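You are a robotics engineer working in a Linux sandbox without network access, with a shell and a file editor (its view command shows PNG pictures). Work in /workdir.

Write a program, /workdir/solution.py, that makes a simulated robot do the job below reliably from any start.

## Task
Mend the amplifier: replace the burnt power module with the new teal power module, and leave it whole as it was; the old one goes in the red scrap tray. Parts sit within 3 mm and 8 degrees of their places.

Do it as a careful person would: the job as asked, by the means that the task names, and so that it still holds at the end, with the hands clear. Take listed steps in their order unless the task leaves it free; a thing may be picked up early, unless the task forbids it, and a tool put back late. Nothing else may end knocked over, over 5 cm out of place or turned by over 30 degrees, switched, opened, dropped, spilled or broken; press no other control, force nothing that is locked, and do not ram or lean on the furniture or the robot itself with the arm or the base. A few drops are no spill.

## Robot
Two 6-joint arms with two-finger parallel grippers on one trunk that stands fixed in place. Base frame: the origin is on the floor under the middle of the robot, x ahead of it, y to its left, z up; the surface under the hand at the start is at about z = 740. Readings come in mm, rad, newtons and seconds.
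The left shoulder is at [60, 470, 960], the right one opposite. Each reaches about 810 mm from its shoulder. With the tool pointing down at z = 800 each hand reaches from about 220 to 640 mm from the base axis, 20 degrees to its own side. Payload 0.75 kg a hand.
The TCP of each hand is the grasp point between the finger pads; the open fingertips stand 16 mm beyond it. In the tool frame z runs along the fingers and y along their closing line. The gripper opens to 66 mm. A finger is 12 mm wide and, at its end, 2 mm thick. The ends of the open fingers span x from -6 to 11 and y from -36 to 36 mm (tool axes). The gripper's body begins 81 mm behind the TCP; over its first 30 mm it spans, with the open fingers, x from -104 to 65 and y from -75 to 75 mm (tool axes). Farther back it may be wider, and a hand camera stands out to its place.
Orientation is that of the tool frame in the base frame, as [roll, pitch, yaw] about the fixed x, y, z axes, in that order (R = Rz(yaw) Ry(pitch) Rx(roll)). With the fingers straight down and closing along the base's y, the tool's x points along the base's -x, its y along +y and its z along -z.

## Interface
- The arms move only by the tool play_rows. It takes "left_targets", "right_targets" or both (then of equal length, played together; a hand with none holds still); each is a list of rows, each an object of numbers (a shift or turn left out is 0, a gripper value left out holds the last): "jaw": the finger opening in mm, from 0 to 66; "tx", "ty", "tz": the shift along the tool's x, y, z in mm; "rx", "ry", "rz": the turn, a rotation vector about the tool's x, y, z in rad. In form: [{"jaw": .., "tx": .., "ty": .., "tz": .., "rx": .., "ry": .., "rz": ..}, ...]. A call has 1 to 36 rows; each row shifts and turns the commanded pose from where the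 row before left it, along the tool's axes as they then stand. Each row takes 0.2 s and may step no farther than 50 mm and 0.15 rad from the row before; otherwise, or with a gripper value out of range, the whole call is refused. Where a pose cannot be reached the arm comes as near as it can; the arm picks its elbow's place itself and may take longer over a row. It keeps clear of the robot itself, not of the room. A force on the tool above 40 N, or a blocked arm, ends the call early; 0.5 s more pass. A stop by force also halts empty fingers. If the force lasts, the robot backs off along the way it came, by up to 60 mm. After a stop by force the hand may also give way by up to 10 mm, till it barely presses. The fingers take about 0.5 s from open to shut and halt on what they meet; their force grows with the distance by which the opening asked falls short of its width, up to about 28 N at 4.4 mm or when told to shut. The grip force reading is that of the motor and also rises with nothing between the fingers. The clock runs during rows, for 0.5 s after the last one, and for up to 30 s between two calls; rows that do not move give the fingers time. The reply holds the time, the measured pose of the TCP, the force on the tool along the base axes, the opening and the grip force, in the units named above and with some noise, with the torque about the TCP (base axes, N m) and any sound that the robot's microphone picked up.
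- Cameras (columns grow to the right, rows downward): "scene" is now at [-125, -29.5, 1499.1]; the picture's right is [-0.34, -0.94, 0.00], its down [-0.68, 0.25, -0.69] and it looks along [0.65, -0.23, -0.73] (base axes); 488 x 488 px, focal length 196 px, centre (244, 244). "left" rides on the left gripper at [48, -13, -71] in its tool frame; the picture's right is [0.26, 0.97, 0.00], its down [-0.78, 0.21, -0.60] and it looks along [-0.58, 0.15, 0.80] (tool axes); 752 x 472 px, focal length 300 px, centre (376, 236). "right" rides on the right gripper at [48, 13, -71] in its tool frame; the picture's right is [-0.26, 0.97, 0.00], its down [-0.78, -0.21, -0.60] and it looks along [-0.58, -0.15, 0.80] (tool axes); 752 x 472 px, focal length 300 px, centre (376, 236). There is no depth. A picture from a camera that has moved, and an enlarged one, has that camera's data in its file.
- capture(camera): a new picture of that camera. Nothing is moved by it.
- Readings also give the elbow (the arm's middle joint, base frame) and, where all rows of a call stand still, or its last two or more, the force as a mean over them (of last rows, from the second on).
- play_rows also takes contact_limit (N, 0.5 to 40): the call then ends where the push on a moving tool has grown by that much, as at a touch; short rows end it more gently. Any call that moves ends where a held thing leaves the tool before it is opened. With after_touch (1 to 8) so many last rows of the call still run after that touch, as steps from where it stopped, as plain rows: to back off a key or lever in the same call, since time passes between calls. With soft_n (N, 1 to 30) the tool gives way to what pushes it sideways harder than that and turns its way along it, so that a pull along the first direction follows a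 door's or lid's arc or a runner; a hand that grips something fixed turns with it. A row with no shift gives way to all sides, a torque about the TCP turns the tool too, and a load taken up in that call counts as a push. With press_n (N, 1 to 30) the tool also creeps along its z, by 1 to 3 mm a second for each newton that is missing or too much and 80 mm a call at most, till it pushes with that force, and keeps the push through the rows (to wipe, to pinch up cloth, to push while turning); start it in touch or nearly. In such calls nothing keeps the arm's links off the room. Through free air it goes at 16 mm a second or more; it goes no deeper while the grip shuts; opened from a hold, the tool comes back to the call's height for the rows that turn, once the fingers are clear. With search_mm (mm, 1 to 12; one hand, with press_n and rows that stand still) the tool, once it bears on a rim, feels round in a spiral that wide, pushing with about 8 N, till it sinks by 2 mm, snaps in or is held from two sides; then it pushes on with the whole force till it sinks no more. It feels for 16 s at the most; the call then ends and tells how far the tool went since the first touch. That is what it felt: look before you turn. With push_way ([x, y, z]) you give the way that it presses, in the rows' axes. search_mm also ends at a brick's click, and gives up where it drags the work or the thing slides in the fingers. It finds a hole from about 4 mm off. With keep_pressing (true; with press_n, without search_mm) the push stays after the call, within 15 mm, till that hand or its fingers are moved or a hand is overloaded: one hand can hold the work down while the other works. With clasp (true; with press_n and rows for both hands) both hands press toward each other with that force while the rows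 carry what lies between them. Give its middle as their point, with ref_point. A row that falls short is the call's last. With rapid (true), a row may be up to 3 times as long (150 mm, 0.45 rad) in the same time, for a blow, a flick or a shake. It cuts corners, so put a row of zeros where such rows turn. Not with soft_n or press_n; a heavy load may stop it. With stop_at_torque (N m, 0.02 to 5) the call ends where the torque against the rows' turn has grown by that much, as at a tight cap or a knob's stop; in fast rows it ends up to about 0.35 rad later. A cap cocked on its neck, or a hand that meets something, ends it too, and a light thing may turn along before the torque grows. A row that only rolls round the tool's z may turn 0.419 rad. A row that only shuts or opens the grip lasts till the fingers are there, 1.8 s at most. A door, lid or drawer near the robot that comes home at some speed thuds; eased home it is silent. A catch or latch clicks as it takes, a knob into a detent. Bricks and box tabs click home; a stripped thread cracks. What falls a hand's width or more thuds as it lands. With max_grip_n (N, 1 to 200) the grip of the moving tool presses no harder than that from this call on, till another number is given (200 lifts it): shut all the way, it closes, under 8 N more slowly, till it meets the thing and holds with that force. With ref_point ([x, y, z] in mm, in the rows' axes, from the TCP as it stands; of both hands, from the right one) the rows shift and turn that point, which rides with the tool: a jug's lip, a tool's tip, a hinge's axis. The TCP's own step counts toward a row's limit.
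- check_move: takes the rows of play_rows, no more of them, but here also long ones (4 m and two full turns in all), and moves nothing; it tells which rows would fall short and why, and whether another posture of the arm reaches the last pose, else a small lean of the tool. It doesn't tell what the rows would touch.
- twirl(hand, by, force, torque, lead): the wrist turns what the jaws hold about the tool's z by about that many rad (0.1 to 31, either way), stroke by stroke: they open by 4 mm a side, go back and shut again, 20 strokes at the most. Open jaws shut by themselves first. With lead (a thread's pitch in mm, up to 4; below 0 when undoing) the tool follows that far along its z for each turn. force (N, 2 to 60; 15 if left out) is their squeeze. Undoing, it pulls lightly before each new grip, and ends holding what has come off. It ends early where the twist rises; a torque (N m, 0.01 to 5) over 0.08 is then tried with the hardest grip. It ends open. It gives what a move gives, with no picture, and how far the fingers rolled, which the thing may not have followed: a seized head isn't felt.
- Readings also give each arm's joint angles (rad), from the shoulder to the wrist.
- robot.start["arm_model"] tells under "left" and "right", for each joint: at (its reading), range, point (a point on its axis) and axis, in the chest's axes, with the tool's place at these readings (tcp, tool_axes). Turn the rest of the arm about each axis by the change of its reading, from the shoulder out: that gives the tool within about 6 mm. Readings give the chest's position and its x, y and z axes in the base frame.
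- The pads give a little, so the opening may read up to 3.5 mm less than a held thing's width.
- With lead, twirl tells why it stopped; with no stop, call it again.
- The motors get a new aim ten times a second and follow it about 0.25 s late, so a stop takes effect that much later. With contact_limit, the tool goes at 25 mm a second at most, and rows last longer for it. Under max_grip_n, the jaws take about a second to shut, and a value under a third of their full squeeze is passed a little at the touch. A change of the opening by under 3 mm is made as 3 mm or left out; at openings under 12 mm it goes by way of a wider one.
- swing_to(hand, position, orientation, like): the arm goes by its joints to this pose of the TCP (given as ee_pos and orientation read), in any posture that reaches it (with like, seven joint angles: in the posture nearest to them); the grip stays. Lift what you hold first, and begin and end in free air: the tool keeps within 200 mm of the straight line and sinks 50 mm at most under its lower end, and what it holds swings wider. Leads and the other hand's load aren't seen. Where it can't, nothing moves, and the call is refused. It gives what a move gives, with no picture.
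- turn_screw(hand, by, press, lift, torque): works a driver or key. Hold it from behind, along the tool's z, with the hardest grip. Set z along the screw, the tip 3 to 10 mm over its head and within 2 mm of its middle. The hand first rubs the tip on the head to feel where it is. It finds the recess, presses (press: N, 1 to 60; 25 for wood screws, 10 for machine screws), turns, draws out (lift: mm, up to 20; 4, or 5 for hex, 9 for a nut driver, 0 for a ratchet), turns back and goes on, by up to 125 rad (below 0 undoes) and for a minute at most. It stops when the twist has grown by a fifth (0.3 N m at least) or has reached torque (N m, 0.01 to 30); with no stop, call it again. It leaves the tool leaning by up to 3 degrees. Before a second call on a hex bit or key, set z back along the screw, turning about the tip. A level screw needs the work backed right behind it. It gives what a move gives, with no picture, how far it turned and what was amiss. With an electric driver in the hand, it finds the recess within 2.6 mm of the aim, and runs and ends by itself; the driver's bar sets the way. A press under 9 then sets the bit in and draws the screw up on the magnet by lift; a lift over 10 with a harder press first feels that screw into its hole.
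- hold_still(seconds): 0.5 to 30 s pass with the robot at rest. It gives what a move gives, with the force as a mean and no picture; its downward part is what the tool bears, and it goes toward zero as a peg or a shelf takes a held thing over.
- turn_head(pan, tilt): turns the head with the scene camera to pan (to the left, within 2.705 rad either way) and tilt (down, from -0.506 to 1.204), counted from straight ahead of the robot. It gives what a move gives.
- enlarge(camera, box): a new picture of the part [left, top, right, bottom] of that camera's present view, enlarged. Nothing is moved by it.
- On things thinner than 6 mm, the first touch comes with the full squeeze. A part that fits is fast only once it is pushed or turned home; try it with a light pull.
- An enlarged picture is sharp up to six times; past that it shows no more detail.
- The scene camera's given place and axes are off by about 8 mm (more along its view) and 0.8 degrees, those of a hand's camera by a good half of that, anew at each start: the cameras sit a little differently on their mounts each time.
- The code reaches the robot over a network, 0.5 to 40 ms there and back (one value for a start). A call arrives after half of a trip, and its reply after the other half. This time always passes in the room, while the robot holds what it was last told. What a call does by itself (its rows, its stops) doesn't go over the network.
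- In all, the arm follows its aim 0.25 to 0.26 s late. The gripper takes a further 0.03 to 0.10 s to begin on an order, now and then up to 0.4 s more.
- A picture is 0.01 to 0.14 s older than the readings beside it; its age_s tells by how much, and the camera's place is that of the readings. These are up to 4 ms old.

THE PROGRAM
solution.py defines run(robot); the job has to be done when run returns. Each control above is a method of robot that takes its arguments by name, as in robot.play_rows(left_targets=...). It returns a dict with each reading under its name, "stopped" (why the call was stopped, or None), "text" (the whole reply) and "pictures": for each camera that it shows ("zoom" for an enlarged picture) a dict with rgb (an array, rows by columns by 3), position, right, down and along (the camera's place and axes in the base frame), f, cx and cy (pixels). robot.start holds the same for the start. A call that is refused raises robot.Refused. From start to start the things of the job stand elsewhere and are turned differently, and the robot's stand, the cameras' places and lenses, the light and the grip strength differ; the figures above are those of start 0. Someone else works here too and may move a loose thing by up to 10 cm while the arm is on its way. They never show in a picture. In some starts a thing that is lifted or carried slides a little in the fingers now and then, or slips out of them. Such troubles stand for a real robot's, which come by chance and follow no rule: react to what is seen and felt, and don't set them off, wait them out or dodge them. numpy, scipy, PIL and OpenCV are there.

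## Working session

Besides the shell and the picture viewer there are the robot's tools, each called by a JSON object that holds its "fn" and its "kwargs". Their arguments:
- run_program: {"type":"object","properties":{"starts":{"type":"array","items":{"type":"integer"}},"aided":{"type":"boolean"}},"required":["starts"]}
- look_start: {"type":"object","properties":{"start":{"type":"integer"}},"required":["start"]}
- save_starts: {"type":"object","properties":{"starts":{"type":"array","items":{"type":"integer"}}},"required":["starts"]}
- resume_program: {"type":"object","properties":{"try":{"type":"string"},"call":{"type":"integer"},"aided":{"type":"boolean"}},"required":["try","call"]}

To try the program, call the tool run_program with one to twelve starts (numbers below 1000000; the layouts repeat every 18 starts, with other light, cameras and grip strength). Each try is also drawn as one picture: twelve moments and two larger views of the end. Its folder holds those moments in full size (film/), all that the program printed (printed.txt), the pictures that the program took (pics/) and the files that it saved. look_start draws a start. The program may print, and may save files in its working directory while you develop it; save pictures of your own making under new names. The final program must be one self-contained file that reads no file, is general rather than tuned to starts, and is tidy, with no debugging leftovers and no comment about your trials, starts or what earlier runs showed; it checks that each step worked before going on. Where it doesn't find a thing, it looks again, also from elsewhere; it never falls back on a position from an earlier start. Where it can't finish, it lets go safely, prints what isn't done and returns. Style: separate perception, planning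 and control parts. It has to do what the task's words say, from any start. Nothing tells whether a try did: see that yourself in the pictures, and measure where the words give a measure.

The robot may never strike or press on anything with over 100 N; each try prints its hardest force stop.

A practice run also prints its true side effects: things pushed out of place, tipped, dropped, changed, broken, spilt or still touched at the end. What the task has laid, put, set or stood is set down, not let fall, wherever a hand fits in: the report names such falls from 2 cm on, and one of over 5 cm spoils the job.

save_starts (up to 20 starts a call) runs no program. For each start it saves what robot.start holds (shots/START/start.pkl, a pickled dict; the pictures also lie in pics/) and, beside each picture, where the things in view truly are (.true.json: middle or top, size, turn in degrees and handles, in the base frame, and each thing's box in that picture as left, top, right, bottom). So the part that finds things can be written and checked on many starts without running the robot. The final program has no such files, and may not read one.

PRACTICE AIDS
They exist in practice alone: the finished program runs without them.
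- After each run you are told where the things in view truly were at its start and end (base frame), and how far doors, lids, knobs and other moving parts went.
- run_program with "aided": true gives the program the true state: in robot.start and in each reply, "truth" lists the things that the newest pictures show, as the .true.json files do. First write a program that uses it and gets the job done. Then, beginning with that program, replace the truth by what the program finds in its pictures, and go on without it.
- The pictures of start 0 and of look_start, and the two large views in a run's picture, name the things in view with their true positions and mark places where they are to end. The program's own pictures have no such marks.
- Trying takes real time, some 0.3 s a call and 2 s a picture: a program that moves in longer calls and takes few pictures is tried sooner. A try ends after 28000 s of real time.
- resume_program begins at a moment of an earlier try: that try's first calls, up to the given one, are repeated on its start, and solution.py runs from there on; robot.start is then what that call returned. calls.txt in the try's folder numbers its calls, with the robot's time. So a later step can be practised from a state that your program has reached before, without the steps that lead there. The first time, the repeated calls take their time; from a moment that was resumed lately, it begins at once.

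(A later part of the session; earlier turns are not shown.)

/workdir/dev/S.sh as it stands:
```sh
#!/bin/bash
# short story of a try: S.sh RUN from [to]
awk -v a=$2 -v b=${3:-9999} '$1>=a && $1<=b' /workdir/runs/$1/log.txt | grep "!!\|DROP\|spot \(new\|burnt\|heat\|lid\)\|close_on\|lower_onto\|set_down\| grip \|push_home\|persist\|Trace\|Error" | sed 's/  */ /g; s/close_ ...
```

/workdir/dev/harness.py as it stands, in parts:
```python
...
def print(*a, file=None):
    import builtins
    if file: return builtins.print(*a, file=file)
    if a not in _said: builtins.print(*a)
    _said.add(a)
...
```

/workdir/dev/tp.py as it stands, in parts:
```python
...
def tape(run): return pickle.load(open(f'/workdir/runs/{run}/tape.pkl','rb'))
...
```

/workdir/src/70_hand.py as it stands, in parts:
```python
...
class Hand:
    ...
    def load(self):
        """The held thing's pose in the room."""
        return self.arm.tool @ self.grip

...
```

{"fn": "run_program", "kwargs": {"starts": [110,111,114,130,131,132,133,134,135,136,137,138], "aided": true}}

```text
start 110: the program ran to its end; ended at 342 s after 269 calls; force stops 0; side effects: none; picture: runs/037_start110/film.png
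truly, at the start (base frame, mm): teal power module middle [420.0, -188.0, 750.0], turned -107.0 degrees; amplifier lid middle [405.0, -30.0, 810.0], turned -90.0 degrees; red scrap tray top [475.0, -300.0, 744.0], turned -90.0 degrees; amplifier middle [399.0, -30.0, 770.0], turned -90.0 degrees; module carrier middle [335.0, -245.0, 746.0], turned -90.0 degrees; red scrap tray middle [475.0, -300.0, 753.0], turned -90.0 degrees; leaflet middle [655.0, -100.0, 873.0], turned -91.0 degrees
truly, at the end (base frame, mm): heat sink middle [406.0, -57.0, 782.0], turned -89.0 degrees; amplifier lid middle [406.0, -29.0, 810.0], turned -89.0 degrees; burnt power module middle [477.0, -297.0, 754.0], turned 90.0 degrees; red scrap tray top [475.0, -300.0, 744.0], turned -90.0 degrees; module carrier middle [335.0, -245.0, 746.0], turned -90.0 degrees; red scrap tray middle [475.0, -300.0, 753.0], turned -90.0 degrees; amplifier middle [400.0, -30.0, 770.0], turned -89.0 degrees
The amplifier is mended.

start 111: the program ran to its end; ended at 371 s after 291 calls; force stops 0; side effects: none; picture: runs/037_start111/film.png
truly, at the start (base frame, mm): teal power module middle [419.0, -162.0, 750.0], turned -146.0 degrees; amplifier lid middle [455.0, -30.0, 810.0], turned -90.0 degrees; red scrap tray top [525.0, -300.0, 744.0], turned -90.0 degrees; module carrier middle [385.0, -245.0, 746.0], turned -90.0 degrees; amplifier middle [449.0, -30.0, 770.0], turned -90.0 degrees; red scrap tray middle [525.0, -300.0, 753.0], turned -90.0 degrees; leaflet middle [750.0, -112.0, 873.0], turned -75.0 degrees
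truly, at the end (base frame, mm): heat sink middle [454.0, -57.0, 782.0], turned -90.0 degrees; amplifier lid middle [455.0, -29.0, 810.0], turned -90.0 degrees; burnt power module middle [526.0, -292.0, 754.0], turned 90.0 degrees; red scrap tray top [526.0, -300.0, 744.0], turned -90.0 degrees; module carrier middle [385.0, -245.0, 746.0], turned -90.0 degrees; red scrap tray middle [526.0, -300.0, 753.0], turned -90.0 degrees; amplifier middle [449.0, -29.0, 770.0], turned -90.0 degrees
The amplifier is mended.

start 114: the program ran to its end; ended at 3328 s after 921 calls; force stops 0; side effects: none; picture: runs/037_start114/film.png
truly, at the start (base frame, mm): teal power module middle [428.0, -198.0, 750.0], turned -10.0 degrees; amplifier lid middle [405.0, -30.0, 810.0], turned -90.0 degrees; red scrap tray top [475.0, -300.0, 744.0], turned -90.0 degrees; amplifier middle [399.0, -30.0, 770.0], turned -90.0 degrees; module carrier middle [335.0, -245.0, 746.0], turned -90.0 degrees; red scrap tray middle [475.0, -300.0, 753.0], turned -90.0 degrees; leaflet middle [721.0, -83.0, 873.0], turned -105.0 degrees
truly, at the end (base frame, mm): teal power module middle [426.0, -179.0, 750.0], turned -10.0 degrees; heat sink middle [384.0, -89.0, 780.0], turned 14.0 degrees; amplifier lid middle [444.0, -494.0, 756.0], turned 179.0 degrees; burnt power module middle [406.0, -61.0, 762.0], turned -90.0 degrees; red scrap tray top [477.0, -301.0, 744.0], turned -90.0 degrees; module carrier middle [335.0, -245.0, 746.0], turned -90.0 degrees; red scrap tray middle [477.0, -301.0, 753.0], turned -90.0 degrees; amplifier middle [401.0, -33.0, 770.0], turned -90.0 degrees
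take off the lid: stopped in row 6 (right hand): the held thing left the tool; the commanded pose is now the measured one
take off the lid: the lid is not found
take off the heat sink: stopped in row 6 (right hand): the held thing left the tool; the commanded pose is now the measured one
take off the heat sink: the fingers cannot get at the heat sink
take off the heat sink: the heat sink is not found
put the burnt module in the scrap tray: the fingers did not close on the burnt module
put the burnt module in the scrap tray: the burnt module is not found
put the burnt module in the scrap tray: the burnt module is no longer seen where it was
put the burnt module in the scrap tray: the burnt module is hemmed in
Not done: put the burnt module in the scrap tray; fit the new module; refit the heat sink; refit the lid

start 130: the program ran to its end; ended at 451 s after 321 calls; force stops 0; side effects: none; picture: runs/037_start130/film.png
truly, at the start (base frame, mm): teal power module middle [288.0, -156.0, 750.0], turned 135.0 degrees; amplifier lid middle [405.0, -30.0, 810.0], turned -90.0 degrees; red scrap tray top [475.0, -300.0, 744.0], turned -90.0 degrees; amplifier middle [399.0, -30.0, 770.0], turned -90.0 degrees; module carrier middle [335.0, -245.0, 746.0], turned -90.0 degrees; red scrap tray middle [475.0, -300.0, 753.0], turned -90.0 degrees; leaflet middle [685.0, -87.0, 873.0], turned -93.0 degrees
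truly, at the end (base frame, mm): teal power module middle [405.0, -56.0, 762.0], turned 90.0 degrees; heat sink middle [405.0, -56.0, 782.0], turned -90.0 degrees; amplifier lid middle [405.0, -28.0, 810.0], turned -90.0 degrees; burnt power module middle [481.0, -292.0, 754.0], turned 90.0 degrees; red scrap tray top [475.0, -300.0, 744.0], turned -90.0 degrees; module carrier middle [335.0, -245.0, 746.0], turned -90.0 degrees; red scrap tray middle [475.0, -300.0, 753.0], turned -90.0 degrees; amplifier middle [399.0, -28.0, 770.0], turned -90.0 degrees
fit the new module: the new module is no longer seen where it was
The amplifier is mended.

start 131: the program ran to its end; ended at 337 s after 275 calls; force stops 0; side effects: none; picture: runs/037_start131/film.png
truly, at the start (base frame, mm): teal power module middle [283.0, -154.0, 750.0], turned 26.0 degrees; amplifier lid middle [405.0, -30.0, 810.0], turned -90.0 degrees; red scrap tray top [475.0, -300.0, 744.0], turned -90.0 degrees; amplifier middle [399.0, -30.0, 770.0], turned -90.0 degrees; red scrap tray middle [475.0, -300.0, 753.0], turned -90.0 degrees; module carrier middle [335.0, -245.0, 746.0], turned -90.0 degrees
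truly, at the end (base frame, mm): heat sink middle [407.0, -57.0, 782.0], turned -90.0 degrees; amplifier lid middle [407.0, -29.0, 810.0], turned -90.0 degrees; burnt power module middle [478.0, -295.0, 754.0], turned 90.0 degrees; red scrap tray top [475.0, -300.0, 744.0], turned -90.0 degrees; module carrier middle [335.0, -245.0, 746.0], turned -90.0 degrees; red scrap tray middle [475.0, -300.0, 753.0], turned -90.0 degrees; amplifier middle [401.0, -29.0, 770.0], turned -90.0 degrees
The amplifier is mended.

start 132: the program ran to its end; ended at 375 s after 297 calls; force stops 0; side effects: none; picture: runs/037_start132/film.png
truly, at the start (base frame, mm): teal power module middle [428.0, -198.0, 750.0], turned -10.0 degrees; amplifier lid middle [405.0, -30.0, 810.0], turned -90.0 degrees; red scrap tray top [475.0, -300.0, 744.0], turned -90.0 degrees; amplifier middle [399.0, -30.0, 770.0], turned -90.0 degrees; red scrap tray middle [475.0, -300.0, 753.0], turned -90.0 degrees; module carrier middle [335.0, -245.0, 746.0], turned -90.0 degrees; leaflet middle [721.0, -83.0, 873.0], turned -105.0 degrees
truly, at the end (base frame, mm): heat sink middle [409.0, -56.0, 782.0], turned -89.0 degrees; amplifier lid middle [408.0, -28.0, 810.0], turned -89.0 degrees; burnt power module middle [475.0, -297.0, 754.0], turned 90.0 degrees; red scrap tray top [475.0, -300.0, 744.0], turned -90.0 degrees; module carrier middle [335.0, -245.0, 746.0], turned -90.0 degrees; red scrap tray middle [475.0, -300.0, 753.0], turned -90.0 degrees; amplifier middle [402.0, -28.0, 770.0], turned -89.0 degrees
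take off the heat sink: stopped in row 7 (right hand): the held thing left the tool; the commanded pose is now the measured one
The amplifier is mended.

start 133: the program ran to its end; ended at 398 s after 315 calls; force stops 0; side effects: none; picture: runs/037_start133/film.png
truly, at the start (base frame, mm): teal power module middle [340.0, -178.0, 750.0], turned 98.0 degrees; amplifier lid middle [405.0, -30.0, 810.0], turned -90.0 degrees; red scrap tray top [475.0, -300.0, 744.0], turned -90.0 degrees; amplifier middle [399.0, -30.0, 770.0], turned -90.0 degrees; module carrier middle [290.0, -208.0, 746.0], turned -101.0 degrees; red scrap tray middle [475.0, -300.0, 753.0], turned -90.0 degrees; leaflet middle [646.0, -5.0, 873.0], turned -87.0 degrees
truly, at the end (base frame, mm): teal power module middle [405.0, -59.0, 762.0], turned -90.0 degrees; heat sink middle [405.0, -59.0, 782.0], turned -90.0 degrees; amplifier lid middle [405.0, -31.0, 810.0], turned -90.0 degrees; burnt power module middle [475.0, -297.0, 754.0], turned 90.0 degrees; red scrap tray top [475.0, -300.0, 744.0], turned -90.0 degrees; red scrap tray middle [475.0, -300.0, 753.0], turned -90.0 degrees; module carrier middle [290.0, -208.0, 746.0], turned -101.0 degrees; amplifier middle [399.0, -31.0, 770.0], turned -90.0 degrees
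The amplifier is mended.

start 134: the program ran to its end; ended at 363 s after 299 calls; force stops 0; side effects: none; picture: runs/037_start134/film.png
truly, at the start (base frame, mm): teal power module middle [338.0, -309.0, 750.0], turned 79.0 degrees; amplifier lid middle [405.0, -30.0, 810.0], turned -90.0 degrees; red scrap tray top [475.0, -300.0, 744.0], turned -90.0 degrees; module carrier middle [335.0, -245.0, 746.0], turned -90.0 degrees; amplifier middle [399.0, -30.0, 770.0], turned -90.0 degrees; red scrap tray middle [475.0, -300.0, 753.0], turned -90.0 degrees; leaflet middle [627.0, 79.0, 873.0], turned -77.0 degrees
truly, at the end (base frame, mm): teal power module middle [406.0, -58.0, 762.0], turned 91.0 degrees; heat sink middle [406.0, -58.0, 782.0], turned -89.0 degrees; amplifier lid middle [406.0, -30.0, 810.0], turned -89.0 degrees; burnt power module middle [479.0, -295.0, 754.0], turned 90.0 degrees; red scrap tray top [476.0, -300.0, 744.0], turned -90.0 degrees; module carrier middle [335.0, -245.0, 746.0], turned -90.0 degrees; red scrap tray middle [476.0, -300.0, 753.0], turned -90.0 degrees; amplifier middle [400.0, -30.0, 770.0], turned -89.0 degrees
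The amplifier is mended.

start 135: the program ran to its end; ended at 1031 s after 383 calls; force stops 0; side effects: none; picture: runs/037_start135/film.png
truly, at the start (base frame, mm): teal power module middle [314.0, -347.0, 750.0], turned 61.0 degrees; amplifier lid middle [355.0, -30.0, 810.0], turned -90.0 degrees; red scrap tray top [425.0, -300.0, 744.0], turned -90.0 degrees; amplifier middle [349.0, -30.0, 770.0], turned -90.0 degrees; leaflet middle [611.0, 26.0, 873.0], turned -106.0 degrees; module carrier middle [285.0, -245.0, 746.0], turned -90.0 degrees; red scrap tray middle [425.0, -300.0, 753.0], turned -90.0 degrees
truly, at the end (base frame, mm): teal power module middle [231.0, -356.0, 750.0], turned 59.0 degrees; heat sink middle [579.0, -324.0, 750.0], turned -90.0 degrees; amplifier lid middle [447.0, -471.0, 756.0], turned -180.0 degrees; burnt power module middle [427.0, -297.0, 754.0], turned 90.0 degrees; red scrap tray top [425.0, -300.0, 744.0], turned -90.0 degrees; red scrap tray middle [425.0, -300.0, 753.0], turned -90.0 degrees; module carrier middle [285.0, -245.0, 746.0], turned -90.0 degrees; amplifier middle [350.0, -30.0, 770.0], turned -89.0 degrees
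fit the new module: the new module is no longer seen where it was
fit the new module: right hand out of reach, approached as far as the arm can
Not done: fit the new module; refit the heat sink; refit the lid

start 136: the program ran to its end; ended at 362 s after 278 calls; force stops 0; side effects: none; picture: runs/037_start136/film.png
truly, at the start (base frame, mm): teal power module middle [529.0, -176.0, 750.0], turned -93.0 degrees; amplifier lid middle [455.0, -30.0, 810.0], turned -90.0 degrees; red scrap tray top [525.0, -300.0, 744.0], turned -90.0 degrees; module carrier middle [385.0, -245.0, 746.0], turned -90.0 degrees; amplifier middle [449.0, -30.0, 770.0], turned -90.0 degrees; red scrap tray middle [525.0, -300.0, 753.0], turned -90.0 degrees
truly, at the end (base frame, mm): heat sink middle [454.0, -59.0, 782.0], turned -90.0 degrees; amplifier lid middle [454.0, -31.0, 810.0], turned -90.0 degrees; burnt power module middle [530.0, -294.0, 754.0], turned 90.0 degrees; red scrap tray top [526.0, -300.0, 744.0], turned -90.0 degrees; module carrier middle [385.0, -245.0, 746.0], turned -90.0 degrees; red scrap tray middle [526.0, -300.0, 753.0], turned -90.0 degrees; amplifier middle [448.0, -31.0, 770.0], turned -90.0 degrees
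The amplifier is mended.

start 137: the program ran to its end; ended at 406 s after 318 calls; force stops 0; side effects: none; picture: runs/037_start137/film.png
truly, at the start (base frame, mm): teal power module middle [281.0, -169.0, 750.0], turned 140.0 degrees; amplifier lid middle [355.0, -30.0, 810.0], turned -90.0 degrees; red scrap tray top [425.0, -300.0, 744.0], turned -90.0 degrees; module carrier middle [285.0, -245.0, 746.0], turned -90.0 degrees; red scrap tray middle [425.0, -300.0, 753.0], turned -90.0 degrees; amplifier middle [349.0, -30.0, 770.0], turned -90.0 degrees; leaflet middle [674.0, -9.0, 873.0], turned -93.0 degrees
truly, at the end (base frame, mm): teal power module middle [355.0, -58.0, 762.0], turned 90.0 degrees; heat sink middle [355.0, -58.0, 782.0], turned -90.0 degrees; amplifier lid middle [355.0, -30.0, 810.0], turned -90.0 degrees; burnt power module middle [424.0, -299.0, 754.0], turned 90.0 degrees; red scrap tray top [425.0, -300.0, 744.0], turned -90.0 degrees; red scrap tray middle [425.0, -300.0, 753.0], turned -90.0 degrees; module carrier middle [285.0, -245.0, 746.0], turned -90.0 degrees; amplifier middle [349.0, -30.0, 770.0], turned -90.0 degrees
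refit the lid: the lid is no longer seen where it was
The amplifier is mended.

start 138: the program ran to its end; ended at 374 s after 287 calls; force stops 0; side effects: none; picture: runs/037_start138/film.png
truly, at the start (base frame, mm): teal power module middle [289.0, -129.0, 750.0], turned 25.0 degrees; amplifier lid middle [405.0, -30.0, 810.0], turned -90.0 degrees; red scrap tray top [475.0, -300.0, 744.0], turned -90.0 degrees; red scrap tray middle [475.0, -300.0, 753.0], turned -90.0 degrees; module carrier middle [335.0, -245.0, 746.0], turned -90.0 degrees; leaflet middle [651.0, -81.0, 873.0], turned -93.0 degrees; amplifier middle [399.0, -30.0, 770.0], turned -90.0 degrees
truly, at the end (base frame, mm): heat sink middle [407.0, -58.0, 782.0], turned -88.0 degrees; amplifier lid middle [407.0, -30.0, 810.0], turned -89.0 degrees; burnt power module middle [477.0, -295.0, 754.0], turned 90.0 degrees; red scrap tray top [475.0, -300.0, 744.0], turned -90.0 degrees; module carrier middle [335.0, -245.0, 746.0], turned -90.0 degrees; red scrap tray middle [475.0, -300.0, 753.0], turned -90.0 degrees; amplifier middle [401.0, -30.0, 770.0], turned -89.0 degrees
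The amplifier is mended.
```

```bash
cd /workdir; awk '$1>=165 && $1<=240' runs/037_start135/log.txt | grep -v "end_brace" | cut -c1-150 | head -90; python3 - <<'EOF'
import pickle
t=pickle.load(open('/workdir/runs/037_start135/tape.pkl','rb'))
for n,(name,kw,r) in enumerate(t):
    for k in r:
        if 'reach' in k: print(n,r[k],r['right_ee_pos'],r['right_orientation'],r['right_joint angles'])
EOF
```

```text
 165    spot carrier [276.0 -243.0 752.7 y0.1 t0.3] (1.0, 44) 2 true(285 -245 746 y0 t0)
 165   pick new module
 165    grasp[0.0 2.8 3.0 y90.0 t0.0] w32 o46 True
 165    close_on new module grasp[0.0 2.8 3.0 y90.0 t0.0] w32 o46 True
 166     r jaws [302.5 -365.4 837.4 y89.9 t0.6] miss  F [ 8  5 -4] w 45.8
 167     r glide [306.7 -340.3 800.6 y61.3 t0.3] miss 0.0 -2.2 -1.6 0.3 0.2 -0.1 F [3 1 6] w 45.8
 168     spot new module None (0.05, 123) 1 true(249 -354 750 y-31 t0)
 168     !! confirm Trouble('the new module is no longer seen where it was')
 168  recover
 169   r glide [303.5 -341.3 839.8 y61.2 t0.3] miss 3.2 1.0 -1.1 -0.0 -0.2 0.0 F [ 4  2 -6] w 45.8
 171   r jaws [305.3 -340.5 841.3 y61.1 t0.3] miss  F [ 0 -1 -4] w 65.8
 171  fit new module
 171   gauge_case new module
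 171    observe amplifier
 172     r glide [343.2 -84.0 874.3 y89.7 t0.1] miss 1.9 3.0 0.7 0.1 0.0 0.3 F [ -8 -12   1] w 65.8
 173     spot amplifier [345.3 -26.7 800.0 y0.9 t0.3] (0.93, 311) 1 true(350 -30 770 y1 t0)
 173   observe new module
 174    r glide [310.6 -363.9 843.1 y89.8 t0.5] miss -5.2 -2.0 -4.5 -0.3 0.5 0.2 F [10  4 -5] w 65.8
 175    spot new module [222.3 -354.3 760.7 y-31.4 t0.8] (0.94, 141) 2 true(231 -356 750 y-31 t0)
 175   look_round new module
 176    spot carrier [276.2 -242.6 752.2 y0.1 t0.3] (1.0, 65) 1 true(285 -245 746 y0 t0)
 176   pick new module
 176    grasp[0.0 5.0 2.0 y90.0 t15.0] w32 o40 True
 176    close_on new module grasp[0.0 5.0 2.0 y90.0 t15.0] w32 o40 True
 177     r jaws [310.2 -364.5 842.8 y90.0 t0.8] miss  F [ 9  4 -4] w 39.8
 178     r glide [233.3 -339.0 797.2 y58.9 t14.7] miss -3.7 -3.3 -0.7 -0.2 0.2 -0.4 F [1 2 6] w 39.8
 179     spot new module [222.4 -353.9 760.5 y-31.2 t0.5] (1.0, 108) 1 true(231 -356 750 y-31 t0)
 180     r settle [230.7 -341.5 795.4 y58.8 t15.1] miss -1.0 -0.4 0.9 0.1 -0.0 -0.1 F [1 1 6] w 39.8 True
 181     !! glide Trouble('right hand out of reach, approached as far as the arm can')
 181  recover
 182   r glide [222.0 -350.0 832.9 y58.4 t15.5] miss 3.2 1.6 5.9 0.5 -0.4 0.3 F [  0   0 -10] w 39.8
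 184   r jaws [222.5 -349.6 835.8 y58.8 t15.3] miss  F [ 1  0 -9] w 65.8
 184  fit new module
 184   gauge_case new module
 184    observe amplifier
 185     r glide [344.4 -82.1 871.6 y90.0 t0.7] miss 0.9 1.4 3.4 0.6 -0.3 -0.0 F [ -9 -13   0] w 65.8
 186     spot amplifier [345.3 -26.7 799.9 y0.8 t0.2] (0.95, 310) 1 true(350 -30 770 y1 t0)
 186   observe new module
 186    spot new module AGREED None 0
 187    r glide [299.9 -478.7 924.3 y0.5 t0.3] miss 0.1 -1.3 -4.3 -0.2 0.1 -0.5 F [ 6  1 -5] w 65.8
 188    spot new module AGREED None 0
 188    spot new module AGREED None 0
 188    spot new module AGREED None 0
 189    r glide [291.2 -251.7 977.6 y19.8 t0.4] miss -1.2 1.7 2.4 0.1 0.3 0.2 F [-7 -8 -4] w 65.8
 191    r glide [278.4 -258.9 838.8 y44.9 t0.5] miss -2.3 0.6 -0.2 -0.4 0.2 0.1 F [1 2 5] w 65.8
 192    spot new module None (0.53, 196) 39 true(231 -356 750 y-31 t0)
 193    r glide [269.4 -245.5 838.2 y-0.1 t0.1] miss 0.6 2.2 0.4 0.1 -0.1 0.1 F [-4 -5  3] w 65.8
 194    spot new module [222.1 -354.5 760.4 y-31.2 t0.8] (0.94, 164) 2 true(231 -356 750 y-31 t0)
 194   look_round new module
 195    spot carrier [275.9 -243.4 752.5 y0.3 t0.4] (1.0, 66) 1 true(285 -245 746 y0 t0)
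 195   pick new module
 195    grasp[0.0 5.0 2.0 y90.0 t15.0] w32 o40 True
 195    close_on new module grasp[0.0 5.0 2.0 y90.0 t15.0] w32 o40 True
 196     r jaws [269.8 -245.0 837.9 y0.0 t0.1] miss  F [-7 -8  2] w 39.8
 197     r glide [231.4 -341.5 796.6 y58.8 t14.6] miss -2.0 -0.9 -0.5 -0.2 0.4 -0.1 F [1 2 5] w 39.8
 198     spot new module [222.2 -354.0 760.3 y-31.3 t0.6] (1.0, 108) 1 true(231 -356 750 y-31 t0)
 199     r settle [229.7 -342.0 795.7 y58.7 t14.9] miss -0.2 0.0 0.4 -0.1 -0.0 -0.0 F [ 0 -2  3] w 39.8 True
 200     !! glide Trouble('right hand out of reach, approached as far as the arm can')
 200  recover
 201   r glide [226.0 -347.4 837.4 y58.2 t15.2] miss 1.6 -0.6 1.4 0.4 -0.2 0.6 F [  2  -1 -10] w 39.8
 203   r jaws [227.4 -346.5 840.1 y58.5 t15.0] miss  F [ 4  2 -7] w 65.8
 203  fit new module
 203   gauge_case new module
 203    observe amplifier
 204     r glide [341.1 -81.8 875.4 y90.2 t0.5] miss 4.2 1.0 -0.5 0.5 -0.2 -0.2 F [ -8 -12   0] w 65.8
 205     spot amplifier [345.1 -26.8 799.9 y0.9 t0.2] (0.95, 310) 1 true(350 -30 770 y1 t0)
 205   observe new module
 205    spot new module AGREED None 0
 206    r glide [305.2 -480.9 925.2 y0.4 t1.1] miss -5.2 0.9 -5.2 -0.2 1.1 -0.4 F [ 9  0 -3] w 65.8
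 207    spot new module AGREED None 0
 207    spot new module AGREED None 0
 207    spot new module AGREED None 0
 208    r glide [287.5 -253.3 976.2 y20.0 t0.5] miss 2.5 3.3 3.8 0.2 -0.5 -0.0 F [-7 -8 -3] w 65.8
 209    spot new module AGREED None 0
 210    r glide [279.2 -256.0 839.0 y45.1 t0.1] miss -3.5 -3.4 -0.4 0.1 0.1 -0.1 F [1 1 5] w 65.8
 211    spot new module None (0.66, 157) 77 true(231 -356 750 y-31 t0)
 212    r glide [266.8 -244.9 838.2 y-0.1 t0.5] miss 2.8 0.4 0.4 0.4 -0.2 0.1 F [-6 -7  1] w 65.8
 213    spot new module [222.1 -354.4 760.7 y-31.2 t0.8] (0.95, 164) 2 true(231 -356 750 y-31 t0)
 213   look_round new module
 214    spot carrier [275.9 -243.4 752.5 y0.2 t0.3] (1.0, 66) 1 true(285 -245 746 y0 t0)
 214   pick new module
 214    grasp[0.0 5.0 2.0 y90.0 t15.0] w32 o40 True
 214    close_on new module grasp[0.0 5.0 2.0 y90.0 t15.0] w32 o40 True
 215     r jaws [267.0 -244.4 838.2 y-0.1 t0.4] miss  F [-6 -6  2] w 39.8
 216     r glide [229.9 -341.7 797.8 y58.6 t14.6] miss -0.5 -0.6 -1.3 -0.4 0.2 0.1 F [2 1 6] w 39.8
 217     spot new module [222.2 -353.8 760.5 y-31.3 t0.5] (1.0, 108) 1 true(231 -356 750 y-31 t0)
 217     r settle [229.9 -341.7 797.8 y58.6 t14.6] miss -0.4 -0.1 -1.4 -0.4 0.2 0.1 F [2 1 6] w 39.8 True
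 218     !! glide Trouble('right hand out of reach, approached as far as the arm can')
 218  recover
 219   r glide [228.1 -347.1 837.3 y58.6 t14.8] miss -1.3 0.5 1.5 0.2 -0.2 0.2 F [  0   1 -10] w 39.8
181 row 4 (row 4: the arm would meet the robot's body; short by 7.0 mm and 0.0 rad) [231.7, -344.1, 768.0] [-3.128, -0.22, -2.087] [0.716, 0.244, 0.0, 2.477, -0.148, 0.63, -0.213]
200 row 4 (row 4: the arm would meet the robot's body; short by 3.0 mm and 0.0 rad) [234.1, -343.7, 765.5] [-3.129, -0.218, -2.084] [0.709, 0.257, 0.0, 2.47, -0.148, 0.623, -0.222]
218 row 4 (row 4: the arm would meet the robot's body; short by 6.0 mm and 0.0 rad) [233.3, -342.3, 765.2] [-3.126, -0.213, -2.086] [0.716, 0.257, 0.0, 2.475, -0.148, 0.614, -0.213]
234 row 4 (row 4: the arm would meet the robot's body; short by 4.0 mm and 0.0 rad) [233.6, -344.5, 765.3] [-3.129, -0.22, -2.082] [0.707, 0.257, 0.0, 2.475, -0.15, 0.62, -0.223]
252 row 4 (row 4: the arm would meet the robot's body; short by 4.0 mm and 0.0 rad) [234.1, -343.5, 765.1] [-3.127, -0.218, -2.084] [0.709, 0.258, 0.0, 2.471, -0.15, 0.621, -0.22]
269 row 4 (row 4: the arm would meet the robot's body; short by 4.0 mm and 0.0 rad) [232.9, -343.8, 765.3] [-3.133, -0.223, -2.084] [0.709, 0.258, 0.0, 2.471, -0.145, 0.625, -0.225]
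286 row 4 (row 4: the arm would meet the robot's body; short by 5.0 mm and 0.0 rad) [232.3, -342.8, 766.8] [-3.128, -0.222, -2.086] [0.717, 0.251, 0.0, 2.473, -0.15, 0.628, -0.211]
312 row 1 (row 1: the arm would meet the robot's body; short by 4.0 mm and 0.0 rad) [233.5, -343.7, 765.1] [-3.124, -0.225, -2.089] [0.714, 0.26, 0.0, 2.47, -0.155, 0.627, -0.204]
337 row 4 (row 4: the arm would meet the robot's body; short by 5.0 mm and 0.0 rad) [233.8, -343.4, 765.2] [-3.129, -0.217, -2.084] [0.709, 0.257, 0.0, 2.473, -0.147, 0.618, -0.222]
358 row 4 (row 4: the arm would meet the robot's body; short by 4.0 mm and 0.0 rad) [232.3, -343.8, 765.5] [-3.126, -0.221, -2.089] [0.714, 0.255, 0.0, 2.475, -0.152, 0.623, -0.208]
379 row 4 (row 4: the arm would meet the robot's body; short by 6.0 mm and 0.0 rad) [233.9, -344.5, 765.8] [-3.129, -0.22, -2.078] [0.707, 0.255, 0.0, 2.473, -0.15, 0.621, -0.225]
```

```bash
cd /workdir; dev/S.sh 037_start114 25 330 | grep -v "None (" | cut -c1-125
```

```text
 27 spot lid [394.9 -23.9 802.2 y0.7 t0.1] (0.95, 211) 1 true(405 -30 810 y0 t0)
 32 grip -0.0 -0.5 0.9 -0.0 0.1 0.1 load [393.1 -26.6 837.9 y0.7 t0.4] true(403 -32 846 y0 t1)
 34 !! glide Trouble('stopped in row 6 (right hand): the held thing left the tool; the commanded pose is now the measured one
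 45 spot lid AGREED None 0
 53 spot lid AGREED None 0
 59 spot lid AGREED None 0
 65 spot lid AGREED None 0
 73 spot lid AGREED None 0
 79 spot lid AGREED None 0
 85 spot lid AGREED None 0
 95 spot lid AGREED None 0
 101 spot lid AGREED None 0
 101 !! observe Trouble('the lid is not found')
 110 spot lid AGREED None 0
 118 spot lid AGREED None 0
 124 spot lid AGREED None 0
 130 spot lid AGREED None 0
 138 spot lid AGREED None 0
 144 spot lid AGREED None 0
 150 spot lid AGREED None 0
 154 !! observe Trouble('the lid is not found')
 163 spot lid AGREED None 0
 171 spot lid AGREED None 0
 177 spot lid AGREED None 0
 183 spot lid AGREED None 0
 191 spot lid AGREED None 0
 197 spot lid AGREED None 0
 203 spot lid AGREED None 0
 211 spot lid AGREED None 0
 219 spot lid AGREED None 0
 225 spot lid AGREED None 0
 225 !! observe Trouble('the lid is not found')
 234 spot lid AGREED None 0
 242 spot lid AGREED None 0
 248 spot lid AGREED None 0
 254 spot lid AGREED None 0
 262 spot lid AGREED None 0
 268 spot lid AGREED None 0
 274 spot lid AGREED None 0
 284 spot lid AGREED None 0
 290 spot lid AGREED None 0
 290 !! observe Trouble('the lid is not found')
 299 spot lid AGREED None 0
 307 spot lid AGREED None 0
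 313 spot lid AGREED None 0
 319 spot lid AGREED None 0
 327 spot lid AGREED None 0
```

```bash
cd /workdir; awk '$1>=32 && $1<=52' runs/037_start114/log.txt | cut -c1-150 | grep -v end_brace; dev/S.sh 037_start114 330 | grep -v "None" | cut -c1-125 | head -60; ls runs/037_start114/pics | head -30
```

```text
  32     grip -0.0 -0.5 0.9 -0.0 0.1 0.1 load [393.1 -26.6 837.9 y0.7 t0.4] true(403 -32 846 y0 t1)
  32   park
  34    !! glide Trouble('stopped in row 6 (right hand): the held thing left the tool; the commanded pose is now the measured one')
  34  recover
  34   back_off
  35    r jaws [413.7 -183.0 861.2 y57.6 t0.3] miss  F [ 0 -1  0] w 27.9
  36    r glide [416.5 -180.9 907.3 y57.7 t1.8] miss -3.0 -2.2 -11.1 -0.8 1.2 -0.1 F [-1  0 -9] w 27.9
  37   r glide [417.2 -180.4 911.8 y57.7 t2.2] miss -0.7 -0.5 -4.6 -0.3 0.3 -0.0 F [ 0  0 -6] w 27.9
  39   r jaws [417.7 -180.2 912.2 y57.8 t2.4] miss  F [-1  0 -3] w 66.0
  39  set_aside lid
  39   observe lid
  40    r glide [415.1 -237.0 841.6 y90.1 t0.5] miss -3.2 -2.8 -2.9 -0.2 0.4 -0.1 F [2 3 5] w 66.0
  41    spot lid None (0.58, 305) 9 true(414 -171 793 y-38 t24)
  42    r glide [371.8 -226.5 830.1 y45.3 t1.5] miss 2.0 2.5 8.7 0.7 -1.3 -0.3 F [12  8 -4] w 66.0
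  43    spot lid None (0.39, 379) 7 true(414 -171 793 y-38 t24)
  44    r glide [355.3 -188.2 837.4 y-0.1 t0.5] miss 2.6 2.4 1.4 0.5 -0.2 0.1 F [ -9 -10   1] w 66.0
  45    spot lid None (0.57, 301) 5 true(414 -171 793 y-38 t24)
  45    spot lid AGREED None 0
  46    r glide [302.0 -478.0 921.9 y-0.2 t0.6] miss -2.0 -2.0 -1.9 -0.2 0.6 0.2 F [10  0 -3] w 66.0
  48    r glide [391.8 -213.8 875.5 y89.9 t0.5] miss 0.5 2.5 1.5 0.4 -0.2 0.1 F [-11  -9   0] w 66.0
  49    spot lid None (0.48, 402) 7 true(414 -171 793 y-38 t24)
  50    r glide [356.4 -195.1 876.0 y45.3 t0.1] miss -2.3 -0.4 1.0 -0.1 0.0 -0.3 F [10  8 -2] w 66.0
  51    spot lid None (0.4, 394) 7 true(414 -171 793 y-38 t24)
  52    r glide [336.5 -160.1 874.8 y-0.2 t0.4] miss 1.8 2.8 2.2 -0.0 -0.4 0.2 F [ -9 -11   0] w 66.0
 355 !! observe Trouble('the lid is not found')
 414 spot lid [405.0 -161.9 785.2 y-34.8 t23.5] (0.79, 449) 7 true(414 -171 793 y-38 t24)
 414 spot lid AGREED [405.0 -161.9 785.2 y-34.8 t23.5] 1
 414 lid grasp[0.0 2.8 21.5 y90.0 t0.0] w14 o28 True
 417 spot lid [405.0 -162.1 785.4 y-34.8 t23.3] (0.94, 212) 1 true(414 -171 793 y-38 t24)
 421 spot lid [405.1 -162.0 785.2 y-34.7 t23.6] (0.92, 211) 1 true(414 -171 793 y-38 t24)
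 424 grip -0.0 0.5 0.7 0.9 -0.1 0.2 load [403.6 -163.5 866.6 y-34.6 t23.5] true(412 -173 874 y-38 t24)
 427 grip 0.0 0.4 0.7 0.9 -0.1 0.1 load [440.6 -488.7 774.6 y-90.3 t0.2] true(445 -493 783 y89 t0)
 427 lower_onto [440.0 -490.0 748.4 y-90.0 t0.0]
 437 spot lid [439.0 -489.9 747.8 y-90.3 t0.3] (1.0, 259) 1 true(444 -494 756 y89 t0)
 437 persist take off the heat sink
 440 spot heat sink [395.6 -52.0 773.1 y0.6 t0.2] (0.97, 228) 1 true(405 -58 782 y0 t0)
 440 heat sink grasp[0.0 2.8 21.5 y90.0 t0.0] w40 o54 True
 443 spot heat sink [395.4 -51.6 772.7 y0.5 t0.2] (0.96, 255) 1 true(405 -58 782 y0 t0)
 453 spot heat sink [395.4 -51.5 772.8 y0.5 t0.3] (0.95, 241) 1 true(405 -58 782 y0 t0)
 462 grip -0.0 -0.6 -0.9 -0.3 0.1 -0.0 load [393.7 -53.1 818.3 y0.6 t0.5] true(403 -59 828 y0 t0)
 464 !! glide Trouble('stopped in row 6 (right hand): the held thing left the tool; the commanded pose is now the measured on
 479 spot heat sink T[358.4 -20.8 773.6 y-7.9 t85.8] (0.77, 83) 12 true(386 -91 799 y-8 t29)
 481 spot heat sink [548.5 -222.3 759.7 y64.4 t35.3] (0.81, 162) 16 true(386 -91 799 y-8 t29)
 487 spot heat sink T[372.7 -35.8 759.9 y9.8 t75.0] (0.76, 124) 14 true(386 -91 799 y-8 t29)
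 489 spot heat sink [419.2 -57.3 758.7 y-3.9 t50.0] (0.75, 200) 18 true(386 -91 799 y-8 t29)
 493 spot heat sink [411.8 -46.7 762.6 y-9.9 t44.9] (0.74, 330) 14 true(386 -91 799 y-8 t29)
 495 spot heat sink [410.6 -76.3 765.7 y20.2 t46.8] (0.71, 296) 18 true(386 -91 799 y-8 t29)
 495 spot heat sink AGREED [410.6 -76.3 765.7 y20.2 t46.8] 3
 495 !! plan_grasp Trouble('the fingers cannot get at the heat sink')
 515 spot heat sink [549.9 -201.6 761.5 y66.5 t34.7] (0.86, 178) 16 true(372 -91 797 y-12 t28)
 517 spot heat sink [423.7 -42.5 754.2 y5.3 t53.5] (0.75, 185) 18 true(372 -91 797 y-12 t28)
 519 spot heat sink [340.7 -75.7 774.9 y72.7 t45.5] (0.77, 125) 10 true(372 -91 797 y-12 t28)
 523 spot heat sink [418.5 -64.8 757.8 y-4.9 t61.7] (0.83, 110) 14 true(372 -91 797 y-12 t28)
 527 spot heat sink [335.3 -66.3 763.3 y-22.8 t31.4] (0.78, 219) 12 true(372 -91 797 y-12 t28)
 531 spot heat sink [371.0 -80.4 770.4 y-76.7 t61.9] (0.84, 254) 16 true(372 -91 797 y-12 t28)
 533 spot heat sink [443.2 -42.8 761.4 y16.7 t82.3] (0.79, 163) 10 true(372 -91 797 y-12 t28)
 539 spot heat sink [619.7 -122.3 772.7 y-18.6 t55.8] (0.89, 46) 26 true(372 -91 797 y-12 t28)
 543 spot heat sink [649.4 -105.5 767.5 y74.1 t61.2] (0.77, 327) 20 true(372 -91 797 y-12 t28)
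 545 spot heat sink [588.7 -178.7 745.4 y-31.2 t66.2] (0.88, 329) 26 true(372 -91 797 y-12 t28)
 551 spot heat sink [646.2 -305.8 732.2 y32.5 t65.2] (0.7, 396) 26 true(372 -91 797 y-12 t28)
 559 spot heat sink [540.5 -203.6 774.3 y-19.5 t30.5] (0.8, 332) 18 true(372 -91 797 y-12 t28)
 561 spot heat sink [369.0 -96.7 794.6 y2.0 t32.5] (0.72, 319) 18 true(372 -91 797 y-12 t28)
 563 spot heat sink [400.5 -62.5 749.1 y-3.9 t60.9] (0.78, 152) 18 true(372 -91 797 y-12 t28)
 565 spot heat sink [369.9 -55.6 774.2 y-82.9 t9.4] (0.73, 178) 10 true(372 -91 797 y-12 t28)
 577 spot heat sink [415.4 -54.4 756.5 y-3.9 t39.8] (0.77, 75) 20 true(372 -91 797 y-12 t28)
 581 !! observe Trouble('the heat sink is not found')
 588 spot heat sink [422.2 -61.2 756.7 y-0.3 t54.4] (0.71, 234) 18 true(372 -91 797 y-12 t28)
 598 spot heat sink [335.3 -67.1 764.0 y-36.8 t32.3] (0.84, 208) 14 true(372 -91 797 y-12 t28)
 602 spot heat sink [415.2 -58.2 759.8 y-5.1 t47.5] (0.75, 224) 16 true(372 -91 797 y-12 t28)
 606 spot heat sink [640.9 -253.6 758.9 y69.2 t25.4] (0.72, 255) 24 true(372 -91 797 y-12 t28)
 608 spot heat sink [625.3 -265.6 776.1 y52.1 t76.7] (0.71, 300) 26 true(372 -91 797 y-12 t28)
 610 spot heat sink [606.2 -137.2 790.0 y-17.2 t57.9] (0.78, 51) 22 true(372 -91 797 y-12 t28)
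 614 spot heat sink [645.4 -110.2 770.7 y75.9 t60.4] (0.84, 204) 22 true(372 -91 797 y-12 t28)
 616 spot heat sink [617.9 -124.3 775.6 y-21.6 t55.2] (0.76, 180) 24 true(372 -91 797 y-12 t28)
 618 spot heat sink AGREED [577.4 -196.7 757.0 y-62.3 t66.8] 4
 618 persist put the burnt module in the scrap tray
 637 spot burnt module [395.4 -55.3 773.4 y-0.3 t0.7] (0.83, 108) 1 true(405 -60 762 y-1 t0)
 637 burnt module grasp[-0.0 -5.0 2.0 y-90.0 t15.0] w32 o46 True
 640 spot burnt module [395.0 -55.0 773.1 y-0.2 t0.4] (0.85, 108) 1 true(405 -60 762 y-1 t1)
 654 spot burnt module [396.0 -55.4 773.0 y1.2 t0.9] (0.79, 108) 1 true(405 -61 762 y1 t0)
 663 !! Trouble('the fingers did not close on the burnt module')
 690 !! confirm Trouble('the burnt module is no longer seen where it was')
 694 spot burnt module T[393.8 -50.6 766.4 y176.9 t82.7] (0.75, 117) 77 true(406 -61 762 y0 t2)
 696 spot burnt module T[388.5 -49.3 759.0 y101.3 t83.2] (0.77, 108) 96 true(406 -61 762 y0 t2)
000_left.json
000_left.png
000_right.json
000_right.png
000_scene.json
000_scene.png
006_zoom.json
006_zoom.png
009_right.json
009_right.png
011_right.json
011_right.png
014_right.json
014_right.png
016_right.json
016_right.png
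019_right.json
019_right.png
021_right.json
021_right.png
024_right.json
024_right.png
027_right.json
027_right.png
032_right.json
032_right.png
038_right.json
038_right.png
039_zoom.json
039_zoom.png
```

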